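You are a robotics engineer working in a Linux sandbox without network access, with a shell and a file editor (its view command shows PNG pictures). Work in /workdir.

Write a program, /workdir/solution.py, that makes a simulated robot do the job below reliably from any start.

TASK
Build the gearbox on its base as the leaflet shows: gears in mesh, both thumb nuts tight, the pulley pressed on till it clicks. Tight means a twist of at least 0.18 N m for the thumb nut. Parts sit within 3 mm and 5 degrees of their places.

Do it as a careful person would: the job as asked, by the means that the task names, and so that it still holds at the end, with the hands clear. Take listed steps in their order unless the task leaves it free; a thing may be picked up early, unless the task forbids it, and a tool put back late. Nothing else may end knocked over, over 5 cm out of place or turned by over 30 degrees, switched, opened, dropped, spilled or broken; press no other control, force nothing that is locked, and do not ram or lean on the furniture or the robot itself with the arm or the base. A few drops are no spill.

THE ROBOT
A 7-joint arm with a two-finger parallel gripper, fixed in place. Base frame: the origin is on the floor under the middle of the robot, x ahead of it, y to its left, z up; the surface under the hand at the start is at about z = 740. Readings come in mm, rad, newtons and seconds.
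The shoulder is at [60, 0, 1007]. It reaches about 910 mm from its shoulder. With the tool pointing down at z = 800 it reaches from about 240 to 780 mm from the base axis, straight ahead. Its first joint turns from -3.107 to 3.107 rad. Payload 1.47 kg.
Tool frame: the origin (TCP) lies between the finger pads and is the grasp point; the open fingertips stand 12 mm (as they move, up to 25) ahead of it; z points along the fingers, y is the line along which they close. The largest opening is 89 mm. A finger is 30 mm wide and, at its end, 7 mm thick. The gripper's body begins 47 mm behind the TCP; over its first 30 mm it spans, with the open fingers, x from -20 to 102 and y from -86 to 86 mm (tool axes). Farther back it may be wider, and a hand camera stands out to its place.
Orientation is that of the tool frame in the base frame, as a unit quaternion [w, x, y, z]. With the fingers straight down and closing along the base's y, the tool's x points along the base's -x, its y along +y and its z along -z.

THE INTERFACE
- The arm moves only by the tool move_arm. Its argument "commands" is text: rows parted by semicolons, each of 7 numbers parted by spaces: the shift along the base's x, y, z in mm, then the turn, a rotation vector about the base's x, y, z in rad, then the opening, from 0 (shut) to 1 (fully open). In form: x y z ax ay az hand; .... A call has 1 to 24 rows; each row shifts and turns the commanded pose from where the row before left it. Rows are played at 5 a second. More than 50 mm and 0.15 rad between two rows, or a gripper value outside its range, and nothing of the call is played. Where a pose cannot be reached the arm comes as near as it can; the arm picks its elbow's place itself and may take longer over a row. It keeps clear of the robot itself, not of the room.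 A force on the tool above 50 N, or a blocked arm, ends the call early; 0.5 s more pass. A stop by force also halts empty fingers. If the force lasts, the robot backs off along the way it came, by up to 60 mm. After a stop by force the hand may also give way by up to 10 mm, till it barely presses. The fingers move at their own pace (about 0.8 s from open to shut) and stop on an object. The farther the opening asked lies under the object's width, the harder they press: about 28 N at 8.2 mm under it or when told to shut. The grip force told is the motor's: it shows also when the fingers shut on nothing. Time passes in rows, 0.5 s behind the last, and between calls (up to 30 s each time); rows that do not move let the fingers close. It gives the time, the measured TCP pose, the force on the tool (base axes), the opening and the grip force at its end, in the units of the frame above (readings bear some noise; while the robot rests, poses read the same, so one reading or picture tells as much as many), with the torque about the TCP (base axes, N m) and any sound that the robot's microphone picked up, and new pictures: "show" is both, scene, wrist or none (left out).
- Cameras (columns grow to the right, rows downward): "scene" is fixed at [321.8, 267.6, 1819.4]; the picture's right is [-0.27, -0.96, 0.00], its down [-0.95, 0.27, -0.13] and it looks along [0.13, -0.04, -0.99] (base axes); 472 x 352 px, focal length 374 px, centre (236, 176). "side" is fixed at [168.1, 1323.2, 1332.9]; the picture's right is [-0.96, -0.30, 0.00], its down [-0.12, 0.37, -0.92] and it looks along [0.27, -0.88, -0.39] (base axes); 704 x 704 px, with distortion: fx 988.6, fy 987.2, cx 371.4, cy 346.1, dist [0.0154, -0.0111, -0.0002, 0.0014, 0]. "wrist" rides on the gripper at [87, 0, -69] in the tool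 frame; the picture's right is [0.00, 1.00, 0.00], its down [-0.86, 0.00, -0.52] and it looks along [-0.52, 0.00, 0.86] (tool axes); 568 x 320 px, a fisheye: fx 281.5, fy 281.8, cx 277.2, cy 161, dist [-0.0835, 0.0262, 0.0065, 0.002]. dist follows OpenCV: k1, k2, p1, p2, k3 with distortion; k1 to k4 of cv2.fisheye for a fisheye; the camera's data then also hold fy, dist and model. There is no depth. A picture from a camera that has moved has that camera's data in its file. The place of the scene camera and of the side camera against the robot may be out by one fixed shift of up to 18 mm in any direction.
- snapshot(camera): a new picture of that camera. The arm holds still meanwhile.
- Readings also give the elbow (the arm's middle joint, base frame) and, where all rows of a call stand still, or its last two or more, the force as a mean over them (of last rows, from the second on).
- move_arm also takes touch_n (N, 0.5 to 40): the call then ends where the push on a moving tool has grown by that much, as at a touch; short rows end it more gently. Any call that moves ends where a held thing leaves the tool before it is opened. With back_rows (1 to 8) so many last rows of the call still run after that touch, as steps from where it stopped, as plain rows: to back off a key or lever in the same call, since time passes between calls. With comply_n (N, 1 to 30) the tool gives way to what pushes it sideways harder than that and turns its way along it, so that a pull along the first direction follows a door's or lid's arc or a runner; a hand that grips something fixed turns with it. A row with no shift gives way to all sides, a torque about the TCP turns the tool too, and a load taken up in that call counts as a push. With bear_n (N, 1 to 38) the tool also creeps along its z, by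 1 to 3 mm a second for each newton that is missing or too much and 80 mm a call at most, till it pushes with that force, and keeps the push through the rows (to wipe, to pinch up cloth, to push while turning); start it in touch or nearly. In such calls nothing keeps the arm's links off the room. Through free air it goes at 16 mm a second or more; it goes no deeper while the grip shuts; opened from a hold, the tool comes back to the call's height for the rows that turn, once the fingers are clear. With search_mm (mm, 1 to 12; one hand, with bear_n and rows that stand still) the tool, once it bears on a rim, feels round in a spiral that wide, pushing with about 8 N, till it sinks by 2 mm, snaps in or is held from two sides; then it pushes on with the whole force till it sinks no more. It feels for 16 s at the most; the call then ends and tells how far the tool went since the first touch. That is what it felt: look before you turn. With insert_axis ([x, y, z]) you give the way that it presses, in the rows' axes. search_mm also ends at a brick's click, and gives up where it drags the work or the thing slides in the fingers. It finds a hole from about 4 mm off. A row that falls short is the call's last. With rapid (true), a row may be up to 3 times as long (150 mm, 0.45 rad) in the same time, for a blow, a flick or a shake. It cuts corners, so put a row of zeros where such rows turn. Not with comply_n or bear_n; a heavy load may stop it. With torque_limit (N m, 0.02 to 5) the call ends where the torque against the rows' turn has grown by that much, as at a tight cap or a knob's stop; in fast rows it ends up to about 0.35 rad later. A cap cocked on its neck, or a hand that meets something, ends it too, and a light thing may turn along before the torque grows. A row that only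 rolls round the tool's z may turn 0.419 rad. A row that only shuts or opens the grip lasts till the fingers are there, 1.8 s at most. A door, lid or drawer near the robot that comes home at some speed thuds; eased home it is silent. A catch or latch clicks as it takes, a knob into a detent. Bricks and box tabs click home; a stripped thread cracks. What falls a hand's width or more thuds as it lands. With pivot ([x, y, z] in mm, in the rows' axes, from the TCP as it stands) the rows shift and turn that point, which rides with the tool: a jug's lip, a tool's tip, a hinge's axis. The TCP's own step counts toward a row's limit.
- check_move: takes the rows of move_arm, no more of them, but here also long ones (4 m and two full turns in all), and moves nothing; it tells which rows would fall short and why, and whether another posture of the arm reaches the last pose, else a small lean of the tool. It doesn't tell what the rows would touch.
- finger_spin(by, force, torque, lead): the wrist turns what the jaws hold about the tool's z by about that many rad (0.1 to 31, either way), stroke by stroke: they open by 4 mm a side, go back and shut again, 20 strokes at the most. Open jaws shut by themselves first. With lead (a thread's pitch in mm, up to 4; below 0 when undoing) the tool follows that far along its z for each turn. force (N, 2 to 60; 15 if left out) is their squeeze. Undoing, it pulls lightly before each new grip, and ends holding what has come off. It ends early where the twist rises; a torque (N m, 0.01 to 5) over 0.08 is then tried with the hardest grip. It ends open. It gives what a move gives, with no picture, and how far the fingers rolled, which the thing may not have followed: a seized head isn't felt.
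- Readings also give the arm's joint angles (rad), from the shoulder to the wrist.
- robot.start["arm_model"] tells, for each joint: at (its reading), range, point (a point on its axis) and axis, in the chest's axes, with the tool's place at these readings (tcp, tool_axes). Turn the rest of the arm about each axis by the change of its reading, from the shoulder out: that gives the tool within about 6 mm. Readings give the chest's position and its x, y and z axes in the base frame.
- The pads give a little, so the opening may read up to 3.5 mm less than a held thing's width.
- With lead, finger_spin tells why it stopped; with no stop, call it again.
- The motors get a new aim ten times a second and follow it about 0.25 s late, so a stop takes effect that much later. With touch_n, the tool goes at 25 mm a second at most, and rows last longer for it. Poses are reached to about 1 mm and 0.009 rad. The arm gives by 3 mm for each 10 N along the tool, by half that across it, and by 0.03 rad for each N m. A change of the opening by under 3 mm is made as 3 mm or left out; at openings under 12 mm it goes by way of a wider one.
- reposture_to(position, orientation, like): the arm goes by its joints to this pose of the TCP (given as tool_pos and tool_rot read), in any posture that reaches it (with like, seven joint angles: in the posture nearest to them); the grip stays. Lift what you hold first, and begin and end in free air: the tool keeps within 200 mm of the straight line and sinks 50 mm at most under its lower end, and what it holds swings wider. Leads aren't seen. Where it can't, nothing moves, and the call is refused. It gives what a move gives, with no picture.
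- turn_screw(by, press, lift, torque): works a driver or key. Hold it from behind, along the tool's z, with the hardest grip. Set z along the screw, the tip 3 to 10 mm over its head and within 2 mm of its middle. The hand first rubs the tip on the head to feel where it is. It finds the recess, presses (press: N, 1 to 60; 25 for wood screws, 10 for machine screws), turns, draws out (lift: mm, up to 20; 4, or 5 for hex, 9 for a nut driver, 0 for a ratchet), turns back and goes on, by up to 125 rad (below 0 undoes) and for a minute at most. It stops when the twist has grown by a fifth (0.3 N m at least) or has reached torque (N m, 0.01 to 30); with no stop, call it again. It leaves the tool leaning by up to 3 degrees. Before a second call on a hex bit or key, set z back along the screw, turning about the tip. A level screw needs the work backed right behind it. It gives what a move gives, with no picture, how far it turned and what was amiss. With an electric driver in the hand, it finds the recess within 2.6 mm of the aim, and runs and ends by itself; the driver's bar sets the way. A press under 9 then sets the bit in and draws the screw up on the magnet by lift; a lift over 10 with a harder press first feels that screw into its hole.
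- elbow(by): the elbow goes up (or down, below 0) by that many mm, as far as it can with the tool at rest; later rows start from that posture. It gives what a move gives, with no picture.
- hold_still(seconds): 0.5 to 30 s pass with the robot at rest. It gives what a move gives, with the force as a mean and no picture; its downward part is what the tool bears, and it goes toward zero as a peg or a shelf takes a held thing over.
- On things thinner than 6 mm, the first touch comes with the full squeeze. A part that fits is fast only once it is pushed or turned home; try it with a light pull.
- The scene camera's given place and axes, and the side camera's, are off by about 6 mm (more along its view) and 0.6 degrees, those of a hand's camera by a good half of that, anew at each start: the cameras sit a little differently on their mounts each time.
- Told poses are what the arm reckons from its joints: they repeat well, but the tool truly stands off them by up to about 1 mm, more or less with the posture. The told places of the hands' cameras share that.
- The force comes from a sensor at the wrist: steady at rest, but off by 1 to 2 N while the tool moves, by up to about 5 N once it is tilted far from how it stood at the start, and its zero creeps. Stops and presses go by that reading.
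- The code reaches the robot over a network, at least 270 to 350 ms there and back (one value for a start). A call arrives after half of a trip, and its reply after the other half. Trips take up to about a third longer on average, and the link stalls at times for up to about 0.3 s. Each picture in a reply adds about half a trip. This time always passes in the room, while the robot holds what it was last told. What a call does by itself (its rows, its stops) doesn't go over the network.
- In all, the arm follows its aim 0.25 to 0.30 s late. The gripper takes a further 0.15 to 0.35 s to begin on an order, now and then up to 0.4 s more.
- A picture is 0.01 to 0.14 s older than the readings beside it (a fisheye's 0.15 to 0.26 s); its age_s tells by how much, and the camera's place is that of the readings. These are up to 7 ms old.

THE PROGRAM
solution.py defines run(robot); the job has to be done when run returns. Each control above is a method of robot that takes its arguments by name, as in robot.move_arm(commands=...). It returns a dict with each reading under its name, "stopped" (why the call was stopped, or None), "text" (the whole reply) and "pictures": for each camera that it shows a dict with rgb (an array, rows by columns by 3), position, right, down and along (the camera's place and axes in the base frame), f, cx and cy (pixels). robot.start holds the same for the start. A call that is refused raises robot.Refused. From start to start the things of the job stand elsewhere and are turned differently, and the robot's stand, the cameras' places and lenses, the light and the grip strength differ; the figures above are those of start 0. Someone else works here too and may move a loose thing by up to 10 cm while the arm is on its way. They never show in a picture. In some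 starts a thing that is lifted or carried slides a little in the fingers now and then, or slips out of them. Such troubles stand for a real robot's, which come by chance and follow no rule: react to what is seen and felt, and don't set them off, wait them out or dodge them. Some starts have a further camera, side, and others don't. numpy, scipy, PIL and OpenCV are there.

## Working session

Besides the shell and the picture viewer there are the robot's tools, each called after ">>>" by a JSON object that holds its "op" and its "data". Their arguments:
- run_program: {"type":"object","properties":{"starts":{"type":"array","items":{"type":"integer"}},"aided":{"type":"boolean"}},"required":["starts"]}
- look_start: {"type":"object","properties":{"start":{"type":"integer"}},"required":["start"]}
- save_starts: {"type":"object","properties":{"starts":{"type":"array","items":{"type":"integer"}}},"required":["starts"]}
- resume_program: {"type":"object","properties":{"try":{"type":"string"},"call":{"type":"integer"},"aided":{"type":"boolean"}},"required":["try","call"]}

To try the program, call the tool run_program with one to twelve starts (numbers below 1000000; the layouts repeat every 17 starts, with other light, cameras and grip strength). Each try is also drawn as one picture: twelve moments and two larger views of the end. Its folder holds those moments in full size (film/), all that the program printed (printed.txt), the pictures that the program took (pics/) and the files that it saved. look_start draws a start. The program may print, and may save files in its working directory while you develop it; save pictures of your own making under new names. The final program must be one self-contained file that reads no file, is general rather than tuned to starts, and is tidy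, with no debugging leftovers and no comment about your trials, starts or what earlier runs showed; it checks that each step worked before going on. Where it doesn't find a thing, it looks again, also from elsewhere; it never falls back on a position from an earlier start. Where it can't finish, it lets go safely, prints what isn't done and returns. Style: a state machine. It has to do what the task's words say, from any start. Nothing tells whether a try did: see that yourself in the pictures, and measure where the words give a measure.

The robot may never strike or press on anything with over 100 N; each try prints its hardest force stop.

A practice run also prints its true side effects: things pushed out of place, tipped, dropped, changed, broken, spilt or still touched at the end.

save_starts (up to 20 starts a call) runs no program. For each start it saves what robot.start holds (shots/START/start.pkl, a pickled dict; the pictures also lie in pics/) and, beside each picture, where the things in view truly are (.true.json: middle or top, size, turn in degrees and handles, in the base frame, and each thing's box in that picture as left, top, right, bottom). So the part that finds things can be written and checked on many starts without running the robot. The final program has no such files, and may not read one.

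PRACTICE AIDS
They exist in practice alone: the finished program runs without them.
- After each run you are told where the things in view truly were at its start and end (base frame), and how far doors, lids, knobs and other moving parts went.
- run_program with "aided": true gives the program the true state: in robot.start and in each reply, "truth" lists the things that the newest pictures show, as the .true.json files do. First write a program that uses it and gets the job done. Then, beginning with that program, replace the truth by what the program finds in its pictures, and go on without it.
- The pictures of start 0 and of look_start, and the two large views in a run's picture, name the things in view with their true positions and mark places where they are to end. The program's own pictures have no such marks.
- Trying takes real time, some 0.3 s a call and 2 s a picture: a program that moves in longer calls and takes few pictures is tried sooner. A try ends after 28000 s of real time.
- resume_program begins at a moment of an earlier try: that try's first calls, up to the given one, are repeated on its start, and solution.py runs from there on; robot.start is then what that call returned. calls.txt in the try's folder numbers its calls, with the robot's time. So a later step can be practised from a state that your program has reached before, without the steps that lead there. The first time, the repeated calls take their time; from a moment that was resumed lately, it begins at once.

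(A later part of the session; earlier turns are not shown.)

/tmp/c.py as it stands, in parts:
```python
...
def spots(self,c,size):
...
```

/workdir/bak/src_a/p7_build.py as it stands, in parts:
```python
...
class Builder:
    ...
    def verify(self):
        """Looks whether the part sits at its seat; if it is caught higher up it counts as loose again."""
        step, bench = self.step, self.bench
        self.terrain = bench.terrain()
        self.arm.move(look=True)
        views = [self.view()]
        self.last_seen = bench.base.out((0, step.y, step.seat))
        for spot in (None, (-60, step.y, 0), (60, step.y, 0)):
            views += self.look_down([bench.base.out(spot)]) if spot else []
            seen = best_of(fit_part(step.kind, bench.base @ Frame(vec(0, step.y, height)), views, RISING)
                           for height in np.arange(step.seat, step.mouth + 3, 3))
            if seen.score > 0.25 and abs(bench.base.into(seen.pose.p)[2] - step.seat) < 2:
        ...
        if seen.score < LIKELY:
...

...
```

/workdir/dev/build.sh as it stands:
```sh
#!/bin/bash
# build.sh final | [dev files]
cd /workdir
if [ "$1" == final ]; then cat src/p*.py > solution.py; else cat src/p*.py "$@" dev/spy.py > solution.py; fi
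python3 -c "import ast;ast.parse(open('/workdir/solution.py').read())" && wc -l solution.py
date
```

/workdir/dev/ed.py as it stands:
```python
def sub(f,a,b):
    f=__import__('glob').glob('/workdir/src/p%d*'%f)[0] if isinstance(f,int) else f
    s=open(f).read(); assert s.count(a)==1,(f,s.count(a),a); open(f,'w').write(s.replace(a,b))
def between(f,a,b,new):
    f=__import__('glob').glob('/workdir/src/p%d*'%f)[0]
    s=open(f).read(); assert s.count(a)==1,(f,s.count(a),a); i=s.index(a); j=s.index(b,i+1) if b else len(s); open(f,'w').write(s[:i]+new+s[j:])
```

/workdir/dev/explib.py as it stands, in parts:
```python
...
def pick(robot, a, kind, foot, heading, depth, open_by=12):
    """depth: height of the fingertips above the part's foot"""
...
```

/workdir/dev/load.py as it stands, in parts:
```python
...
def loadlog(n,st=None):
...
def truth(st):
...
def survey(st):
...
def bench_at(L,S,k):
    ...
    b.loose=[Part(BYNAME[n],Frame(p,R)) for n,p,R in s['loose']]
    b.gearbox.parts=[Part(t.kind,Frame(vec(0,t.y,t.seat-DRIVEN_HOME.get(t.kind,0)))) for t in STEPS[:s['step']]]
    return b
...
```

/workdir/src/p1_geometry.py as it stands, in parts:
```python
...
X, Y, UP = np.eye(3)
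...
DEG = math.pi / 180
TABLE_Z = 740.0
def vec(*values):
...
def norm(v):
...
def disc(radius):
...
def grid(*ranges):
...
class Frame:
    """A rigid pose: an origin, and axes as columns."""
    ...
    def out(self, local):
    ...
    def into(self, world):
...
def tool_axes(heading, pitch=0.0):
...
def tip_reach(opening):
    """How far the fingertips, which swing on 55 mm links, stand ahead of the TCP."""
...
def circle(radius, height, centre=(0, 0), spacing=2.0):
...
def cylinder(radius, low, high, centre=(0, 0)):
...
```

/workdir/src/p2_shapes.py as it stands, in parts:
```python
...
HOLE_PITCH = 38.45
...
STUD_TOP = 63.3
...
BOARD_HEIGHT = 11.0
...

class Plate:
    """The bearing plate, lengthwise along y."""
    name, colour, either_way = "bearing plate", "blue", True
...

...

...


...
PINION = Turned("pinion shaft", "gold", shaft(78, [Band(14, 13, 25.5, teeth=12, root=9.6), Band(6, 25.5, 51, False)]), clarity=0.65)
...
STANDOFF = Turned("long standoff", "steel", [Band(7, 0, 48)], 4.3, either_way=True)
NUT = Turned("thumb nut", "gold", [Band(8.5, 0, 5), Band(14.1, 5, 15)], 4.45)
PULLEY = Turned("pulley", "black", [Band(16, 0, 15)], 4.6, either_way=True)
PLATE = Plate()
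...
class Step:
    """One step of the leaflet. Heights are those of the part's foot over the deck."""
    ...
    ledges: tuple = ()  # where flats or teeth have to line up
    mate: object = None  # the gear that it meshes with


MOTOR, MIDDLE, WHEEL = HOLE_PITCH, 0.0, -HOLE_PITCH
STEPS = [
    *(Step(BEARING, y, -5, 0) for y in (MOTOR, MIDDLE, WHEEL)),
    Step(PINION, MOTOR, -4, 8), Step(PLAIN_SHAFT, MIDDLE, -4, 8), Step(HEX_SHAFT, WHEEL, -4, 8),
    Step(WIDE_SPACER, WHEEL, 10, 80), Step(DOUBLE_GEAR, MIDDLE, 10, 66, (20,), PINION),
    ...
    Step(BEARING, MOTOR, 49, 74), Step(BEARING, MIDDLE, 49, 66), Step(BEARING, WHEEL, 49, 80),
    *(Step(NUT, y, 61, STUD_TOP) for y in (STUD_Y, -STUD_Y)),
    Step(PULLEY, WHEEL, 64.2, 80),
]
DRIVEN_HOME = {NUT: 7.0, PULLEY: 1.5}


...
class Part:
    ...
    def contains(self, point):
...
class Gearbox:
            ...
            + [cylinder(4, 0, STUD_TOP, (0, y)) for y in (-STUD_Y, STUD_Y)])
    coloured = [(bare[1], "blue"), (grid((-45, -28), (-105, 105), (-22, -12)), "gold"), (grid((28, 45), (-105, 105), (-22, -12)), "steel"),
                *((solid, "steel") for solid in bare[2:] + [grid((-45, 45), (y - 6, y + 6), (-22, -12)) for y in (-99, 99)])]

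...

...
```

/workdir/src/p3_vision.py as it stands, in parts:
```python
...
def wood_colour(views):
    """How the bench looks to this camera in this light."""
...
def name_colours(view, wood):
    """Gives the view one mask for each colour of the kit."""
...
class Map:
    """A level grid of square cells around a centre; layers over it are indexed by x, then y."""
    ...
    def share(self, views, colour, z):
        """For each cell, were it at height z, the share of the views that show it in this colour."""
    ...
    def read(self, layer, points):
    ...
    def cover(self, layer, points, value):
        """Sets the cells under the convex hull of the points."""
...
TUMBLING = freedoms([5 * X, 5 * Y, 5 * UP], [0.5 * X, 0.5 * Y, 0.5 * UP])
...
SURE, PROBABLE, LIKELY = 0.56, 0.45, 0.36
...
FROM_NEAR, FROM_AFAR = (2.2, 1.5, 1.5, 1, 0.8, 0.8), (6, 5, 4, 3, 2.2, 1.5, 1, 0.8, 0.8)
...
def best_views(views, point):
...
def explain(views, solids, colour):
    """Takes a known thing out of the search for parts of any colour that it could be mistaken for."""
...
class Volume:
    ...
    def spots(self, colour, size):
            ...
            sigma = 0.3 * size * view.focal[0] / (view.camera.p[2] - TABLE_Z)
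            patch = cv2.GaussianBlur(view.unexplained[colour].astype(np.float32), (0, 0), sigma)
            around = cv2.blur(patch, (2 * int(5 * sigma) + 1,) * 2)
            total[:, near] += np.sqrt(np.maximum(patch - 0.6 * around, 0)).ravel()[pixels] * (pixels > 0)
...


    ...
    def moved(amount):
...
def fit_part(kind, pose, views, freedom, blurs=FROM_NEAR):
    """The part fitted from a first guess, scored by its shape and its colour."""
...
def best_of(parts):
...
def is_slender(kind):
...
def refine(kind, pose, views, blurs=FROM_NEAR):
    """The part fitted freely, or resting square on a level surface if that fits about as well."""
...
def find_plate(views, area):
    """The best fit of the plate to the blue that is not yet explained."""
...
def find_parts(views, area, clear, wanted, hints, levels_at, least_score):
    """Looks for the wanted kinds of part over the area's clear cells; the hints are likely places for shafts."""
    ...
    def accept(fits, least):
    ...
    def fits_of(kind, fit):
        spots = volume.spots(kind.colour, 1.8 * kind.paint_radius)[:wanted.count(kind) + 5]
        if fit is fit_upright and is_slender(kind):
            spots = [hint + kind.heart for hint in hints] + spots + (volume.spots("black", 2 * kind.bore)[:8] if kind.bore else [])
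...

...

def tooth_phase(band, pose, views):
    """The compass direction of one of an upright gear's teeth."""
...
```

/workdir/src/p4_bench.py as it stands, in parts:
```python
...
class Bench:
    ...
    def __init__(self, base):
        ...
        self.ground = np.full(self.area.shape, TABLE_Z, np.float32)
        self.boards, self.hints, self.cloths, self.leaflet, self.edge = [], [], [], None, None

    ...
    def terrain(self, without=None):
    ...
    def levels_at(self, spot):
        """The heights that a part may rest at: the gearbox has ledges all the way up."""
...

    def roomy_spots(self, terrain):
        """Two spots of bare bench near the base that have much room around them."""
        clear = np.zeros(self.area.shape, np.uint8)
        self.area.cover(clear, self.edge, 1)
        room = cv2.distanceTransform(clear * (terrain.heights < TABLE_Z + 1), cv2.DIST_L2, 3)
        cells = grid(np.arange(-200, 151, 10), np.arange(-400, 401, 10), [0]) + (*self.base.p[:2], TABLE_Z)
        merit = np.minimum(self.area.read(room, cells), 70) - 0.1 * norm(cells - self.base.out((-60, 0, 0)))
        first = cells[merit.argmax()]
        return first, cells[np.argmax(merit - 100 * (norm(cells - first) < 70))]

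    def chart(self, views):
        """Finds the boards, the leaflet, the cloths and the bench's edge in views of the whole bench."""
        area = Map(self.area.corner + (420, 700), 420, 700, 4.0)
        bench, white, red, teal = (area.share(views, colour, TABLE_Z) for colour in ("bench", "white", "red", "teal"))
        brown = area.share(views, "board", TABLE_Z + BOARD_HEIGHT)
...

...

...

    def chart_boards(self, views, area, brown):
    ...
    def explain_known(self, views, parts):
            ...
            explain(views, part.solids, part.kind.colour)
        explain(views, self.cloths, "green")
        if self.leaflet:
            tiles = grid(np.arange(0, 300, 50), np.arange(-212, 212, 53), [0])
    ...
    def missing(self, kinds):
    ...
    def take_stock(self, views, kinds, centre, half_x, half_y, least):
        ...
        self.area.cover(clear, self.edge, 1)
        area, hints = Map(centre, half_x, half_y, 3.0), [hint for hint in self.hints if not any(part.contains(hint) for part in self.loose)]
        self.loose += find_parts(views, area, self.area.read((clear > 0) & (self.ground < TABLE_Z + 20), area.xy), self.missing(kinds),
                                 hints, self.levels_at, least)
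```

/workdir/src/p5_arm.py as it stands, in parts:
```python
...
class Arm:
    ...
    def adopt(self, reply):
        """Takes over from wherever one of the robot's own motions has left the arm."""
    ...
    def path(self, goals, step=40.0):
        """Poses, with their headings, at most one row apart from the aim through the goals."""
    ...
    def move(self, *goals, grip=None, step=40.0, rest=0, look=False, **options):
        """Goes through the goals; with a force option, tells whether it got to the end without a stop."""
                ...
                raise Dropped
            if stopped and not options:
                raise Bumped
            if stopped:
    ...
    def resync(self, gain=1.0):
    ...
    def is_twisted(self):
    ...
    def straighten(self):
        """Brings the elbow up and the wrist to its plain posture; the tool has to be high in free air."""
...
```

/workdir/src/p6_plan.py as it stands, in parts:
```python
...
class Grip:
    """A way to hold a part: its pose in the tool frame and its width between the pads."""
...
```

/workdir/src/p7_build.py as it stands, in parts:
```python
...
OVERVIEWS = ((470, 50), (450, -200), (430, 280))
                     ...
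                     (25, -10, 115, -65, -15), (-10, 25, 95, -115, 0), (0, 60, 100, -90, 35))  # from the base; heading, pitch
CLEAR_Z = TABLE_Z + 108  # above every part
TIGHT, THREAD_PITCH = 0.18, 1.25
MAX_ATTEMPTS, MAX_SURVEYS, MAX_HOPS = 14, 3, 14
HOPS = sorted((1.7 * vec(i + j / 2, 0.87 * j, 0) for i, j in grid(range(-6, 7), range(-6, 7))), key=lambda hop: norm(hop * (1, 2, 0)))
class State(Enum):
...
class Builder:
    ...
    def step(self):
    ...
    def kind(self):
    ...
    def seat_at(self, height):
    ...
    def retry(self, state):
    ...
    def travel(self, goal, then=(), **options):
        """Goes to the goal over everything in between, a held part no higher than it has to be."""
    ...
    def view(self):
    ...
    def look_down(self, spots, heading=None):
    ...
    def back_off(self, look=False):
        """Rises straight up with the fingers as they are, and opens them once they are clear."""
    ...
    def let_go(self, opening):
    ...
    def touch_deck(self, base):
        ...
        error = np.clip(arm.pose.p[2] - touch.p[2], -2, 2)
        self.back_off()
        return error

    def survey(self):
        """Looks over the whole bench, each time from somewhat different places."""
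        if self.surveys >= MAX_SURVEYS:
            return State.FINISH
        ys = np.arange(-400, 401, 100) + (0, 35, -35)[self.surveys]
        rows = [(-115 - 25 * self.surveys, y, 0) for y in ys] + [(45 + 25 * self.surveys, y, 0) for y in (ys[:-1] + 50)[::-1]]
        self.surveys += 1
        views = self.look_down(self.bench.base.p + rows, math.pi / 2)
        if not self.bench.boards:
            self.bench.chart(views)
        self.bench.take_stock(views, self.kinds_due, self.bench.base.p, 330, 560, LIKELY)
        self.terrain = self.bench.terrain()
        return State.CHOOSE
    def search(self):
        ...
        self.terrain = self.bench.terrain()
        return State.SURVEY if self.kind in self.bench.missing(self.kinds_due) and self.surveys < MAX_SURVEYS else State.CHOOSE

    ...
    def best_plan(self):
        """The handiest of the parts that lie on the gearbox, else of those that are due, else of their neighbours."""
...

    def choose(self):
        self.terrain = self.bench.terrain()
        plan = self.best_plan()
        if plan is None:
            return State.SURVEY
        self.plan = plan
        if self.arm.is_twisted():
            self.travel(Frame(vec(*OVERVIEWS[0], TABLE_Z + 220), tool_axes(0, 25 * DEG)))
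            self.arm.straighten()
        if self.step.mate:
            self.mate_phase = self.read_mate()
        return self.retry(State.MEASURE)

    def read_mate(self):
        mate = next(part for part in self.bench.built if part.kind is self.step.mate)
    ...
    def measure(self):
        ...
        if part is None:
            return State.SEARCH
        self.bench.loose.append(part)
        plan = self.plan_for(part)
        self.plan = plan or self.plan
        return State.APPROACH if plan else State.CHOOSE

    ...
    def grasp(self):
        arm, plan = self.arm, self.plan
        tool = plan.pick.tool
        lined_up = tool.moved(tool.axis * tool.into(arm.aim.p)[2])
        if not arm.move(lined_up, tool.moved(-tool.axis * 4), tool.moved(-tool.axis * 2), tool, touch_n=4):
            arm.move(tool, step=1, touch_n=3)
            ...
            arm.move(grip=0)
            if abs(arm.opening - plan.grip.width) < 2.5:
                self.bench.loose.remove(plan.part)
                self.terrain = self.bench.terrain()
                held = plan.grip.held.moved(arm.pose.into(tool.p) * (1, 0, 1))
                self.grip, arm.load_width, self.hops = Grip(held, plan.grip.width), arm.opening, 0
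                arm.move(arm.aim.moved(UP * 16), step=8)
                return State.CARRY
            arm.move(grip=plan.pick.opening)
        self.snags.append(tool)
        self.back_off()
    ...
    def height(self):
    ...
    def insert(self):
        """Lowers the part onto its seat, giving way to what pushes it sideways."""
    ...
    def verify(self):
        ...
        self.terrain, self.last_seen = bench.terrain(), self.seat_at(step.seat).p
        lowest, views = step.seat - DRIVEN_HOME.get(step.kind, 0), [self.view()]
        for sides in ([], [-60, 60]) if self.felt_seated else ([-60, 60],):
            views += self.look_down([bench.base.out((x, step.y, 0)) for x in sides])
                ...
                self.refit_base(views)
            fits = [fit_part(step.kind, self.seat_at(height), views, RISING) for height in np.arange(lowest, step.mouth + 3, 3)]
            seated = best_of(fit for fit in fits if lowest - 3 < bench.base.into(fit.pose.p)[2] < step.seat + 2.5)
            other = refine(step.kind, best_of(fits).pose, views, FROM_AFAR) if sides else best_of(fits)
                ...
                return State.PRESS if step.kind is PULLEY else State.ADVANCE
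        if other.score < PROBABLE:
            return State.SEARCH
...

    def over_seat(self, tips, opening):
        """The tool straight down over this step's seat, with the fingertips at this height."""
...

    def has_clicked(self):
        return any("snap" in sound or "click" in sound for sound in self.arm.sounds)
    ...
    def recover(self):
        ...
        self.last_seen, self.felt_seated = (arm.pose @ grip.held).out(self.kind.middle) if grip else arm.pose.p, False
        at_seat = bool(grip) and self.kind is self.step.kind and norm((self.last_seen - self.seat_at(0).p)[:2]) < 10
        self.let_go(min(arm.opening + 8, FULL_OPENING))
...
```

```bash
cd /workdir && python3 - <<'E'
exec(open('/workdir/dev/load.py').read())
L=loadlog(17,0)
for i in list(range(213,224)):
    r=L[i];print(i,r['tool_pos'],vec(*r['joint angles']),len(r['kw']['commands'].split(';')),r['time'],[l for l in r['text'].split('\n') if 'reach' in l or 'short' in l])
L=loadlog(17,3)
for i in list(range(262,272))+list(range(399,412)):
    r=L[i];print(i,r['tool_pos'],r['opening'],r['contact_force'],r['torque'],r['finger_force'],round(r['joint angles'][6]/DEG))
E
```

```text
213 [419.3, 476.9, 880.4] [-1.34 -0.67  2.02  1.86  1.08  0.95 -1.38] 8 725.7 []
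214 [664.0, 429.1, 879.4] [-2.12 -1.1   2.16  1.02  1.18  1.24 -1.19] 13 729.6 []
215 [678.8, 326.8, 879.9] [-2.24 -1.02  2.17  1.14  1.17  1.35 -1.62] 8 732.3 []
216 [679.4, 226.7, 880.5] [-2.28 -0.93  2.14  1.34  1.13  1.36 -1.81] 8 735.0 []
217 [679.6, 127.0, 879.9] [-2.38 -0.89  2.1   1.42  1.11  1.4  -1.99] 8 737.8 []
218 [679.8, 27.1, 879.9] [-2.55 -0.89  2.1   1.41  1.08  1.45 -2.13] 8 740.7 []
219 [680.0, -72.9, 880.2] [-2.77 -0.94  2.11  1.3   1.07  1.54 -2.25] 8 743.5 []
220 [679.8, -172.7, 880.4] [-3.04 -1.04  2.13  1.06  1.09  1.66 -2.32] 8 746.3 []
221 [670.1, -233.2, 880.5] [-3.06 -1.37  1.52  1.02  1.69  1.96 -2.29] 8 748.4 ['out of reach, approached as far as the arm can: row 4 (row 4: joint 1 at its end (1 is at the shoulder); short by 15.0 mm and 0.035 rad)']
222 [671.0, -231.8, 880.5] [-3.06 -1.37  1.52  1.02  1.69  1.96 -2.29] 1 749.7 []
223 [671.4, -230.0, 890.9] [-3.07 -1.35  1.51  1.    1.68  1.97 -2.29] 1 751.0 []
262 [634.8, 200.1, 877.1] 38.0 [0.6, -0.7, 0.7] [0.11, 0.09, -0.02] 0.0 -64
263 [634.3, 200.8, 850.4] 38.0 [0.3, -0.9, 0.7] [0.15, 0.05, -0.02] 0.0 -63
264 [634.5, 200.8, 850.7] 27.6 [1.8, -0.6, 1.1] [0.14, 0.1, -0.04] 27.8 -63
265 [634.5, 200.4, 850.3] 27.6 [0.2, -0.9, 1.0] [0.14, 0.08, 0.11] 28.0 -22
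266 [634.7, 200.6, 850.3] 28.1 [1.0, -1.2, 0.9] [0.11, 0.04, 0.16] 27.8 -18
267 [634.8, 200.6, 850.2] 28.1 [1.0, -0.9, 1.0] [0.12, 0.1, 0.18] 27.1 -14
268 [634.8, 200.6, 850.2] 28.1 [0.5, -0.6, 0.8] [0.1, 0.09, 0.13] 28.3 -10
269 [635.0, 200.7, 850.1] 27.6 [1.0, -1.2, 0.9] [0.14, 0.09, 0.21] 28.3 -7
270 [635.0, 200.7, 850.1] 28.1 [0.7, -0.8, 0.9] [0.1, 0.09, 0.23] 28.3 -3
271 [635.0, 200.7, 850.1] 38.0 [0.7, -0.7, 0.9] [0.12, 0.11, -0.01] 0.0 -3
399 [635.3, 198.5, 877.1] 37.7 [0.6, -0.6, 0.4] [0.09, 0.08, -0.01] 0.1 -63
400 [635.1, 198.6, 851.1] 37.7 [0.6, -0.9, 0.4] [0.14, 0.1, 0.0] 0.2 -63
401 [635.2, 198.6, 851.4] 27.6 [0.7, -0.7, 0.8] [0.08, 0.13, 0.0] 28.0 -63
402 [634.9, 199.0, 851.4] 28.1 [0.2, -0.5, 0.9] [0.12, 0.1, -0.17] 27.2 -67
403 [634.7, 198.1, 851.4] 28.1 [0.3, -0.1, 0.7] [0.12, 0.12, -0.17] 27.3 -73
404 [634.3, 198.1, 851.4] 28.1 [-1.9, -1.1, 1.7] [0.15, 0.13, -0.11] 28.1 -79
405 [634.0, 198.0, 851.5] 28.1 [-3.6, -1.6, 3.3] [0.14, 0.05, -0.09] 27.6 -85
406 [633.9, 197.9, 851.4] 28.1 [-4.0, -2.9, 4.1] [0.15, 0.14, -0.07] 28.5 -90
407 [633.4, 197.8, 851.4] 28.1 [-3.5, -2.7, 2.6] [0.17, 0.06, -0.05] 28.1 -96
408 [633.2, 197.6, 851.4] 28.1 [-3.3, -2.8, 2.4] [0.17, 0.1, -0.05] 28.4 -101
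409 [633.1, 197.5, 851.4] 28.1 [-5.8, -3.2, 3.2] [0.14, 0.24, -0.06] 27.5 -107
410 [633.2, 197.0, 851.4] 28.1 [-5.8, -3.1, 4.6] [0.11, 0.24, -0.05] 27.5 -112
411 [633.2, 197.0, 851.5] 37.7 [0.6, -0.8, 0.6] [0.13, 0.1, -0.01] 0.1 -112
```

```bash
cd /workdir && export OMP_NUM_THREADS=1 OPENBLAS_NUM_THREADS=1 && python3 - <<'E'
import sys; sys.path.insert(0,'dev')
from ed import *
# vision: big blobs, plausible heights
sub(3,'''            patch = cv2.GaussianBlur(view.unexplained[colour].astype(np.float32), (0, 0), sigma)
''','''            _, labels, sizes, _ = cv2.connectedComponentsWithStats(view.unexplained[colour].view(np.uint8))
            small = view.unexplained[colour] & (sizes[:, cv2.CC_STAT_AREA] < 9000)[labels]
            patch = cv2.GaussianBlur(small.astype(np.float32), (0, 0), sigma)
''')
sub(3,'''        spots = volume.spots(kind.colour, 1.8 * kind.paint_radius)[:wanted.count(kind) + 5]
''','''        spots = [spot for spot in volume.spots(kind.colour, 1.8 * kind.paint_radius)
                 if spot[2] < max(levels_at(spot)) + max(kind.height, 2 * kind.radius)][:wanted.count(kind) + 4]
''')
sub(2,'''class Plate:
''','''HOLES = [cylinder(11, -8, 3, (0, y * HOLE_PITCH)) for y in (-1, 0, 1)]


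class Plate:
''')
sub(2,'(grid((-45, -28), (-105, 105), (-22, -12)), "gold")','(grid((-45, -28), (-105, 105), (-22, -9)), "gold")')
sub(4,'''        explain(views, self.cloths, "green")
''','''        explain(views, [pose.out(hole) for pose in [self.base] + [p.pose for p in parts if p.kind is PLATE] for hole in HOLES], "black")
        explain(views, self.cloths, "green")
''')
sub(4,"self.boards, self.hints, self.cloths, self.leaflet, self.edge = [], [], [], None, None","self.boards, self.hints, self.cloths, self.leaflet = [], [], [], None")
between(4,'    def roomy_spots','    def chart(','''    def roomy_spots(self, terrain):
        """Two spots of bare bench amid the kit that have much room around them."""
        amid = np.zeros(self.area.shape, np.uint8)
        self.area.cover(amid, np.vstack(self.boards + [part.skin for part in self.loose] + [self.base.out(circle(110, 0)[0])]), 1)
        room = amid * cv2.distanceTransform((terrain.heights < TABLE_Z + 1).view(np.uint8), cv2.DIST_L2, 3)
        cells = grid(np.arange(-200, 151, 10), np.arange(-400, 401, 10), [0]) + (*self.base.p[:2], TABLE_Z)
        merit = np.minimum(self.area.read(room, cells), 70) - 0.1 * norm(cells - self.base.out((-60, 0, 0)))
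        first = cells[merit.argmax()]
        return first, cells[np.argmax(merit - 100 * (norm(cells - first) < 60))]

''')
sub(4,'''the leaflet, the cloths and the bench's edge in''','''the leaflet and the cloths in''')
between(4,'        bench, white, red, teal =','        cloth = ','''        white, red, teal = (area.share(views, colour, TABLE_Z) for colour in ("white", "red", "teal"))
        self.chart_boards(views, area, area.share(views, "board", TABLE_Z + BOARD_HEIGHT))

''')
between(4,'''        clear = np.zeros(self.area.shape, np.uint8)
        self.area.cover(clear, self.edge, 1)
        area''',None,'''        area, hints = Map(centre, half_x, half_y, 3.0), [hint for hint in self.hints if not any(part.contains(hint) for part in self.loose)]
        clear = self.area.read(self.ground, area.xy) < TABLE_Z + 20
        self.loose += find_parts(views, area, clear, self.missing(kinds), hints, self.levels_at, least)
''')
# build
sub(7,'''        ys = np.arange(-400, 401, 100) + (0, 35, -35)[self.surveys]
        rows = [(-115 - 25 * self.surveys, y, 0) for y in ys] + [(45 + 25 * self.surveys, y, 0) for y in (ys[:-1] + 50)[::-1]]
        self.surveys += 1
        views = self.look_down(self.bench.base.p + rows, math.pi / 2)
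''','''        rows = [(-115, y, 0) for y in range(-400, 401, 100)] + [(45, y, 0) for y in range(350, -351, -100)]
        views = self.look_down(self.bench.base.p + rows + SURVEY_SHIFTS[self.surveys - 1], math.pi / 2)
''')
sub(7,'''        if self.surveys >= MAX_SURVEYS:
            return State.FINISH
''','''        self.surveys += 1
        if self.surveys > len(SURVEY_SHIFTS):
            return State.FINISH
''')
sub(7,"self.surveys < MAX_SURVEYS else","self.surveys < len(SURVEY_SHIFTS) else")
sub(7,"MAX_ATTEMPTS, MAX_SURVEYS, MAX_HOPS = 14, 3, 14","MAX_ATTEMPTS = MAX_HOPS = 14")
sub(7,"CLEAR_Z = ","SURVEY_SHIFTS = ((0, 0, 0), (30, 35, 0), (-15, -35, 0))\nCLEAR_Z = ")
between(7,'    def choose(self):','    def read_mate','''    def choose(self):
        self.terrain = self.bench.terrain()
        if self.arm.is_twisted():
            self.travel(Frame(vec(*OVERVIEWS[0], TABLE_Z + 220), tool_axes(0, 25 * DEG)))
            self.arm.straighten()
        plan = self.best_plan()
        if plan is None:
            return State.SURVEY
        self.plan = plan
        if self.step.mate:
            self.mate_phase = self.read_mate()
        return self.retry(State.MEASURE)

''')
sub(7,'''            return State.SEARCH
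        self.bench.loose.append(part)
''','''            return State.SEARCH
        if self.is_seated(part):
            return self.after_seating(part)
        self.bench.loose.append(part)
''')
between(7,'''            if abs(arm.opening - plan.grip.width) < 2.5:''','''        self.snags.append(tool)''','''            held = plan.grip.held.moved(arm.pose.into(tool.p) * (1, 0, 1))
            if abs(arm.opening - plan.grip.width) < 2.5 and self.lift_free(Grip(held, plan.grip.width)):
                return State.CARRY
            self.let_go(plan.pick.opening)
''')
sub(7,'''        self.back_off()
        self.bench.loose.remove(plan.part)
        return State.SEARCH
''','''        self.back_off()
        return State.SEARCH

    def lift_free(self, grip):
        """Lifts the gripped part a little; one that holds fast is put back."""
        arm = self.arm
        start, tare = arm.aim, arm.force[2]
        self.grip, self.hops, arm.load_width = grip, 0, arm.opening
        self.terrain = self.bench.terrain()
        if not arm.move(start.moved(UP * 16), step=8, touch_n=9):
            stuck = arm.force[2] < tare - 8
            arm.move(start.moved(UP * (0 if stuck else 16)), step=8)
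            return not stuck
        return True
''')
sub(7,'''        tool = plan.pick.tool
        lined_up''','''        tool = plan.pick.tool
        self.bench.loose.remove(plan.part)
        lined_up''')
between(7,'''            seated = best_of(fit for fit''','''        if other.score < PROBABLE:''','''            seated = best_of(filter(self.is_seated, fits))
            other = refine(step.kind, best_of(fits).pose, views, FROM_AFAR) if sides else best_of(fits)
            if seated and seated.score > 0.25 and (seated.score > 0.8 * other.score or norm(seated.centre - other.centre) < 2.5):
                return self.after_seating(seated)
''')
sub(7,'''        lowest, views = step.seat - DRIVEN_HOME.get(step.kind, 0), [self.view()]
''','''        views = [self.view()]
''')
sub(7,"np.arange(lowest, step.mouth + 3, 3)","np.arange(step.home, step.mouth + 3, 3)")
sub(7,"step.seat - DRIVEN_HOME.get(step.kind, 0)","step.home")
sub(2,"DRIVEN_HOME = {NUT: 7.0, PULLEY: 1.5}\n","")
sub(2,'''    mate: object = None  # the gear that it meshes with
''','''    mate: object = None  # the gear that it meshes with
    drive: float = 0.0  # how far it is screwed or pressed on from its seat

    @property
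    def home(self):
        return self.seat - self.drive
''')
sub(2,"Step(NUT, y, 61, STUD_TOP)","Step(NUT, y, 61, STUD_TOP, drive=7)")
sub(2,"Step(PULLEY, WHEEL, 64.2, 80)","Step(PULLEY, WHEEL, 64.2, 80, drive=1.5)")
between(7,'    def over_seat(','    def has_clicked','''    def is_seated(self, part):
        x, y, z = self.seat_at(0).into(part.pose.p)
        return part.kind is self.step.kind and part.pose.tilt < 0.15 and math.hypot(x, y) < 3 and self.step.home - 3 < z < self.step.seat + 2.5

    def after_seating(self, part):
        if part.kind is NUT:
            return State.TIGHTEN if self.spun and self.bench.base.into(part.pose.p)[2] < self.step.home + 2.5 else State.SPIN
        return State.PRESS if part.kind is PULLEY and not self.has_clicked() else State.ADVANCE

    # ------------------------------------------------------------ driving it home

    def over_seat(self, tips, opening):
        """The tool straight down over this step's seat, with the fingertips at this height."""
        return Frame(self.seat_at(tips + tip_reach(opening)).p, tool_axes(self.bench.base.yaw + math.pi / 2))

    def reach_nut(self):
        """Puts the open fingers around the nut; tells whether they got there."""
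        around = self.over_seat(self.step.home + 8, 28)
        if norm(self.arm.pose.p - around.p) > 10:
            self.travel(around.moved(UP * 25), grip=38)
        return self.arm.move(around, step=4, touch_n=5) or self.arm.move(around, step=1, touch_n=5)

    def spin(self):
        """Runs the nut down its thread; one that has bound too early is cocked and is run back first."""
        arm = self.arm
        if self.spun and self.reach_nut():
            arm.adopt(self.robot.finger_spin(by=-min(self.spun + math.pi, 31), force=28))
            arm.move(grip=38)
        self.spun = 0.0
        while self.spun < 20 * math.pi and self.reach_nut():
            arm.adopt(self.robot.finger_spin(by=4 * math.pi, force=25, torque=0.25, lead=THREAD_PITCH))
            self.spun += max(arm.reply["fingers rolled"], 1.0)
            if arm.reply["stopped"]:
                break
        self.back_off(look=True)
        return self.retry(State.VERIFY)

    def tighten(self):
        """Twists the nut with the hardest grip till the fingers slip, and reads the twist that it has taken."""
        arm, twists, self.spun = self.arm, [0.0, 0.0], 0.0
        while len(twists) < 30 and twists[-2] < TIGHT + 0.015 and self.reach_nut():
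            zero = arm.twist
            arm.move(grip=0)
            for angle in [90] + [4] * 9:
                arm.move(arm.aim.moved(turn=UP * -angle * DEG))
                twists = sorted(twists + [arm.twist - zero])
                if twists[-2] > TIGHT + 0.03:
                    break
            arm.move(grip=38)
        self.back_off()
        if twists[-2] < TIGHT and self.attempts < 6:
            return self.retry(State.VERIFY)
        if twists[-2] < TIGHT:
            self.flaws.append(f"thumb nut twisted with {twists[-2]:.2f} N m only")
        return State.ADVANCE

    def press(self):
        """Presses the pulley down with the fingertips on both sides of the shaft till it clicks."""
        arm = self.arm
        on_top = self.over_seat(self.step.seat + PULLEY.height, 14)
        self.travel(on_top.moved(UP * 15), grip=14)
        arm.move(on_top.moved(UP * -1), step=1.5, touch_n=3)
        for push in (14, 20, 26, 32, 38):
            if not self.has_clicked():
                arm.move(rest=8, bear_n=push)
        arm.resync()
        self.back_off(look=True)
        return self.retry(State.VERIFY)

''')
sub(7,"at_seat = bool(grip) and self.kind is self.step.kind and","at_seat = self.kind is self.step.kind and")
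sub(5,'''            if stopped and not options:
''','''            if "left the tool" in str(stopped) and not self.load_width and len(goals) <= 1:
                return self.move(*goals, step=step, rest=rest, look=look, **options)
            if stopped and not options:
''')
s=open('dev/load.py').read().replace("t.seat-DRIVEN_HOME.get(t.kind,0)","t.home");open('dev/load.py','w').write(s)
E
dev/build.sh final && python3 dev/names.py | grep -v "unused local"; cd dev;  time timeout 550 python3 det1.py 17/0 17/4 17/5 15/0
```

```text
1885 solution.py
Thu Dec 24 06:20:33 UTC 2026
unused globals ['run']
unread attrs set() uncalled {'press', 'set_down', 'tighten', 'choose', 'grasp', 'insert', 'recover', 'carry', 'release', 'approach', 'verify', 'finish', '__matmul__', 'survey', 'hop', 'measure', 'align', 'advance', 'mesh', '__init__', 'spin', 'calibrate', 'search'}
17/0 t=5+130 MISSING [] thumb nut 0.45, double ge 0.54 T21/21, hex shaft 0.46, long stan 0.69 T90/90
17/4 t=5+162 MISSING [] flange be 0.50, thumb nut 0.47, hex shaft 0.47, long stan 0.75 T90/90, long stan 0.49
17/5 t=4+34 MISSING [] thumb nut 0.74 T52/?, thumb nut 0.73 T49/?, long stan 0.73 T90/90
15/0 t=5+78 MISSING ['long standoff'] double ge 0.60 T21/21
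real	4m15.049s
user	6m13.284s
sys	0m1.341s
```

```bash
cd /workdir && export OMP_NUM_THREADS=1 OPENBLAS_NUM_THREADS=1 && sed -i 's/^print(B.edge.*$//' /tmp/c.py && timeout 400 python3 /tmp/c.py 15/0
```

```text
double gear [-126. -143.   -2.] 3 1.2s 0.60
hex shaft [ -18. -248.    6.] 3 8.3s 0.12
hex shaft [ -18. -209.    6.] 3 7.4s 0.11
hex shaft [ -18. -287.    6.] 3 8.3s 0.11
hex shaft [ 57. 190.   6.] 3 8.4s 0.55
hex shaft [-126. -449.  -10.] 3 4.5s 0.14
steel 10.8 [(-165, 427, -18), (-249, -227, -18), (-303, 19, 78), (-249, -86, -18), (-315, 61, 70), (-309, 64, 74), (-321, -56, 62), (-330, -119, 78), (-195, 427, -18), (-246, -302, -18), (-309, -53, 70), (-318, -32, 86), (282, -422, 74), (-66, -113, -10), (-195, 397, -18), (-66, -137, -10)]
steel 12.6 [(-249, -227, -18), (-165, 427, -18), (-249, -83, -18), (-303, 19, 78), (-324, 58, 66), (-246, -302, -18), (-192, 427, -14), (-330, -119, 78), (-315, -32, 86), (-321, -56, 62), (-195, 397, -18), (282, -422, 74), (-66, -113, -10), (-189, 466, -14), (-306, -86, 86), (-324, -89, 74)]
steel 12.6 [(-249, -227, -18), (-165, 427, -18), (-249, -83, -18), (-303, 19, 78), (-324, 58, 66), (-246, -302, -18), (-192, 427, -14), (-330, -119, 78), (-315, -32, 86), (-321, -56, 62), (-195, 397, -18), (282, -422, 74), (-66, -113, -10), (-189, 466, -14), (-306, -86, 86), (-324, -89, 74)]
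long standoff [-249. -227.  -18.] 3 3.5s 0.18
long standoff [-165.  427.  -18.] 3 2.2s 0.09
long standoff [-249.  -83.  -18.] 3 3.4s 0.25
long standoff [-246. -302.  -18.] 3 3.2s 0.17
long standoff [-192.  427.  -14.] 3 2.3s 0.10
```

View /workdir/view/a.png

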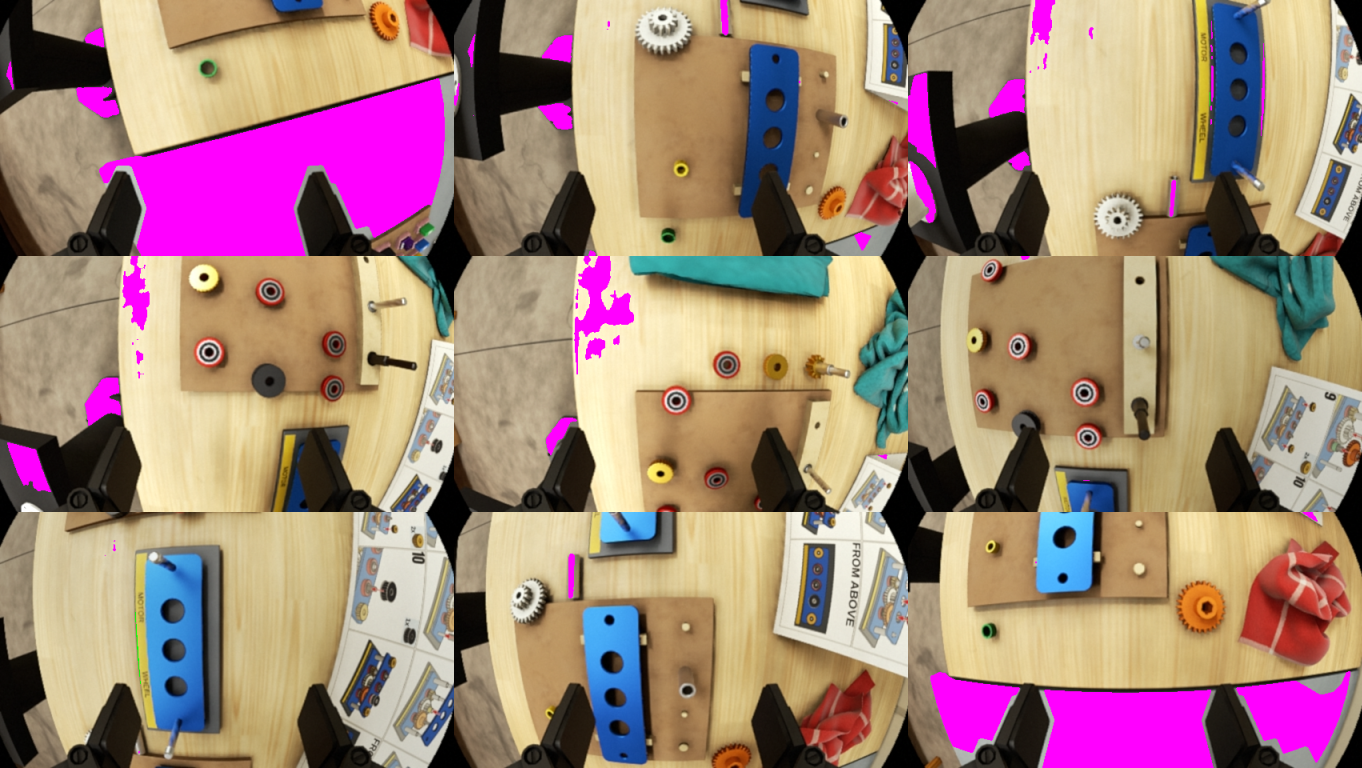

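```bash
cd /workdir && export OMP_NUM_THREADS=1 OPENBLAS_NUM_THREADS=1 && python3 - <<'E'
import sys; sys.path.insert(0,'dev')
from ed import *
between(3,'    def spots(self','def colour_match','''    def spots(self, colour, size, greatest):
        """Places where the views agree on an unexplained patch of this colour and size, clearest first."""
        total, count = np.zeros((2, len(self.levels), len(self.area.xy)), np.float32)
        for view, near, pixels in self.sights:
            mask, scale = view.unexplained[colour], view.focal[0] / (view.camera.p[2] - TABLE_Z)
            _, labels, stats, _ = cv2.connectedComponentsWithStats(mask.view(np.uint8))
            small = mask & (stats[:, cv2.CC_STAT_AREA] < greatest * scale ** 2)[labels]
            patch = cv2.GaussianBlur(small.astype(np.float32), (0, 0), 0.3 * size * scale)
            around = cv2.blur(mask.astype(np.float32), (2 * int(1.5 * max(size, 12) * scale) + 1,) * 2)
            total[:, near] += np.sqrt(np.maximum(patch - 0.8 * around, 0)).ravel()[pixels] * (pixels > 0)
            count[:, near] += pixels > 0
        agreed = total / (np.maximum(count, 2) + 0.6)
        strength = agreed.max(0).reshape(self.area.shape)
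        peaks = np.flatnonzero((strength >= cv2.dilate(strength, disc(0.6 * max(size, 12) / self.area.cell))) & (strength > 0.18))
        return [vec(*self.area.xy[i], self.levels[agreed[:, i].argmax()]) for i in sorted(peaks, key=lambda i: -strength.flat[i])]


''')
between(3,'    def fits_of(kind','    if PLATE in wanted','''    def fits_of(kind, fit):
        size, greatest = kind.paint_radius * (0.9 if kind.colour == "steel" else 1.8), 1500 + 6 * kind.radius * max(kind.radius, kind.height)
        spots = [spot for spot in volume.spots(kind.colour, size, greatest)
                 if spot[2] < max(levels_at(spot)) + max(kind.height, 2 * kind.radius)][:wanted.count(kind) + 9]
        if fit is fit_upright and is_slender(kind):
            spots = [hint + kind.heart for hint in hints] + spots + (volume.spots("black", 2 * kind.bore, greatest)[:8] if kind.bore else [])
        good = [part for part in fits if part.kind is kind and part not in found and part.score > PROBABLE]
        spots, good = [part.pose.out(kind.heart) for part in sorted(good, key=lambda part: -part.score)] + spots, []
        for spot in spots:
            near = best_views(views, spot)
            if len(near) > 1 and (fit is fit_upright or len(good) < wanted.count(kind)) and not any(p.contains(spot) for p in good + found):
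                part = fit(kind, spot, near, levels_at(spot))
                good += [part] if part and part.score > (SURE if fit is fit_upright else PROBABLE) else []
                yield part

''')
E
cd dev;  time timeout 570 python3 det1.py 15/0 17/0 17/4 17/5 17/3 15/7 15/11 4/17 4/18 4/19 5/3 5/5 5/8 5/9 5/10 5/12 5/33
```

```text
15/0 t=4+35 MISSING [] double ge 0.60 T21/21, long stan 0.72 T90/90multiprocessing.pool.RemoteTraceback: 
"""
Traceback (most recent call last):
  File "/workdir/dev/det1.py", line 14, in job
    B.take_stock(V,KINDS,b.p,330,560,LIKELY);T=truth(st);t2=time.time()
    ~~~~~~~~~~~~^^^^^^^^^^^^^^^^^^^^^^^^^^^^
  File "SRC", line 1036, in take_stock
  File "SRC", line 900, in find_parts
  File "SRC", line 886, in fits_of
AttributeError: 'NoneType' object has no attribute 'kind'
"""

The above exception was the direct cause of the following exception:

Traceback (most recent call last):
  File "/workdir/dev/det1.py", line 26, in <module>
    for r in Pool(2).imap(job,A): print(r,flush=True)
             ~~~~~~~~~~~~^^^^^^^
AttributeError: 'NoneType' object has no attribute 'kind'

real	0m42.168s
user	1m19.032s
sys	0m1.038s
```

```bash
cd /workdir && export OMP_NUM_THREADS=1 OPENBLAS_NUM_THREADS=1 && python3 - <<'E'
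import sys; sys.path.insert(0,'dev')
from ed import *
between(3,'    def fits_of(kind','def tooth_phase','''    def spots_for(kind):
        size, greatest = kind.paint_radius * (0.9 if kind.colour == "steel" else 1.8), 1500 + 6 * kind.radius * max(kind.radius, kind.height)
        return [spot for spot in volume.spots(kind.colour, size, greatest)
                if spot[2] < max(levels_at(spot)) + max(kind.height, 2 * kind.radius)][:wanted.count(kind) + 9]

    def fits_at(spots, kind, fit, enough):
        good = []
        for spot in spots:
            near = best_views(views, spot)
            if len(near) > 1 and len(good) < enough and not any(p.contains(spot) for p in good + found):
                if part := fit(kind, spot, near, levels_at(spot)):
                    good += [part] * bool(part.score > PROBABLE)
                    yield part

    if PLATE in wanted:
        accept([find_plate(views, area)], LIKELY)
    for colour in ("orange", "red", "green", "gold", "white", "black", "steel"):
        fits = []
        for kind in [kind for kind in dict.fromkeys(wanted) if kind.colour == colour]:
            ends = volume.spots("black", 2 * kind.bore, 1500)[:8] if kind is STANDOFF else []
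            fits += fits_at([hint + kind.heart for hint in hints if is_slender(kind)] + spots_for(kind) + ends, kind, fit_upright, math.inf)
        accept(fits, SURE)
        for kind in [kind for kind in dict.fromkeys(wanted) if kind.colour == colour]:
            unsure = [p.pose.out(kind.heart) for p in sorted(fits, key=lambda p: -p.score) if p.kind is kind and p.score > LIKELY]
            fits += fits_at(unsure + spots_for(kind), kind, fit_any_way, wanted.count(kind))
        accept(fits, least_score)
    return found


''')
sub(2,"cylinder(11, -8, 3,","cylinder(12, -6, 6,")
E
cd dev;  time timeout 570 python3 det1.py 15/0 17/0 17/4 17/5 17/3 15/7 15/11 4/17 4/18 4/19 5/3 5/5 5/8 5/9 5/10 5/12 5/33
```

```text
15/0 t=5+35 MISSING [] double ge 0.60 T21/21, long stan 0.72 T90/90
17/0 t=5+53 MISSING [] thumb nut 0.45, double ge 0.54 T20/21, hex shaft 0.46, long stan 0.69 T90/90
17/4 t=4+64 MISSING [] flange be 0.50, thumb nut 0.48, hex shaft 0.47, long stan 0.75 T90/90, long stan 0.49
17/5 t=4+30 MISSING [] thumb nut 0.74 T52/?, thumb nut 0.73 T49/?, long stan 0.73 T90/90
17/3 t=4+28 MISSING [] flange be 0.61 T39/36, thumb nut 0.56 T59/?
15/7 t=4+37 MISSING [] double ge 0.49
15/11 t=5+34 MISSING [] output ge 0.59 T12/13, thumb nut 0.66 T47/?, pinion sh 0.60 T88/85
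4/17 t=4+25 MISSING [] pinion sh 0.83 ERR3, double ge 0.67 T20/21, long stan 0.81 T90/90
4/18 t=4+25 MISSING [] thumb nut 0.55 T52/?, long stan 0.46
4/19 t=4+21 MISSING [] pulley 0.83 T35/?
5/3 t=4+23 MISSING [] flange be 0.50 T36/36, thumb nut 0.40 T61/?
5/5 t=4+28 MISSING [] pinion sh 0.84 ERR3, thumb nut 0.61 T50/?, thumb nut 0.54 T53/?, long stan 0.84 T90/90
5/8 t=4+37 MISSING [] flange be 0.60 T59/54, thumb nut 0.55 T48/?, pulley 0.60 T31/?
5/9 t=4+23 MISSING [] flange be 0.61 T17/16
5/10 t=4+24 MISSING [] flange be 0.61 T61/59, flange be 0.58 T38/38, wide spac 0.68 T90/90, thumb nut 0.59 T20/?
5/12 t=4+22 MISSING [] output ge 0.47, flange be 0.63 T60/59
5/33 t=4+22 MISSING [] wide spac 0.75 T90/90
real	5m20.732s
user	9m51.362s
sys	0m2.537s
```

```bash
cd /workdir && export OMP_NUM_THREADS=1 OPENBLAS_NUM_THREADS=1 && grep -h " 3 \(measure\|approach\|align\)" runs/017_*/trace.txt | sed 's/  */ /g' | cut -c1-190; cat > /tmp/d.py <<'E'
exec(open('/workdir/dev/load.py').read())
for st in (17,5):
    b,V=survey(st);w=wood_colour(V)
    for v in V: name_colours(v,w)
    c=vec(*[t for t in truth(st) if t['name']=='pinion shaft'][0]['centre']);near=best_views(V,c)
    for dz in (-3,0,3):
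        P=Frame(c-UP*(39-dz))
        print(st,dz,*[f"{p.centre-c} {p.score:.2f}" for p in (fit_part(PINION,P,near,TUMBLING),refine(PINION,P,near))])
E
python3 /tmp/d.py
```

```text
 244 #72 3 measure ->APPROA pinion shaft [ 45.2 379.7 16.5] T0 s0.67 c2.6 w12 sl20 h40 t20 o22.0 True |true [-0.7 0.7 0. ] T0 
 252 #74 3 approach ->GRASP shift [ 0.1 -0.3 0. ] 0.76/T0/z741.4 0.73/T0/z740.0 
 269 #79 3 align ->INSERT dheld [0. 0. 0.] dbase [-0.7 -0.1 0. ]/0.85 turn 0.0 [ 0.1 0.5 -0.4]-0/0.32 [-0.4 0.3 1.1]-0/0.29 |true [-0.4 1. 0.3] T1 
 228 #67 3 measure ->APPROA pinion shaft [-72.1 173.7 28. ] T0 s0.75 c0.4 w12 sl0 h90 t0 o22.0 True |true [ 0.3 -0.1 0. ] T0 
 236 #69 3 approach ->GRASP shift [0.1 0. 0. ] 0.74/T0/z751.0 0.74/T0/z751.0 
 250 #74 3 align ->INSERT dheld [0. 0. 0.] dbase [-0.1 -0. 0. ]/0.85 turn 0.0 [ 0. -0.3 0. ]0/0.29 [ 0. -0.3 2.4]0/0.18 |true [0.2 0.4 0.3] T0 
 243 #71 3 measure ->APPROA pinion shaft [ 56.9 310.3 27.7] T0 s0.64 c1.7 w8 sl20 h70 t20 o18.0 True |true [-0.1 0.2 1. ] T0 
 252 #73 3 approach ->GRASP shift [ 0.2 -0.2 0. ] 0.64/T0/z753.3 0.56/T0/z751.0 
 267 #78 3 align ->INSERT dheld [0. 0. 0.] dbase [0.8 0.2 0. ]/0.75 turn 0.0 [ 0.8 -0. -2.1]0/0.27 [-0.5 0.4 1.7]0/0.11 |true [-0.1 1.3 1.7] T0 
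 267 #80 3 measure ->APPROA pinion shaft [-103.1 281.9 27.3] T0 s0.88 c0.4 w12 sl0 h90 t0 o22.0 True |true [0.1 1.1 0. ] T0 
 275 #82 3 approach ->GRASP shift [0.4 0.1 0. ] 0.76/T0/z751.5 0.75/T0/z751.0 
 290 #87 3 align ->INSERT dheld [0. 0. 0.] dbase [-0.3 -0.2 0. ]/0.84 turn 0.0 [ 0. 0.2 -0.6]0/0.27 [0. 0.2 2.2]0/0.19 |true [ 0.4 0.4 -0.5] T0 
17 -3 [-0.89 -0.56 -1.43] 0.88 [-1.47 -0.77  0.  ] 0.88
17 0 [-0.87 -0.53 -1.22] 0.88 [-1.51 -0.79  0.  ] 0.88
17 3 [-1.75 -0.95  1.49] 0.68 [-1.44 -0.76  0.  ] 0.87
5 -3 [ 0.59 -0.62  2.69] 0.83 [ 0.59 -0.62  2.69] 0.83
5 0 [ 0.67 -0.74  2.87] 0.84 [ 0.67 -0.74  2.87] 0.84
5 3 [ 0.68 -0.75  2.91] 0.84 [ 0.68 -0.75  2.91] 0.84
```

```bash
cd /workdir && dev/build.sh dev/trace.py
```

```text
2061 solution.py
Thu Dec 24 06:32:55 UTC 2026
```

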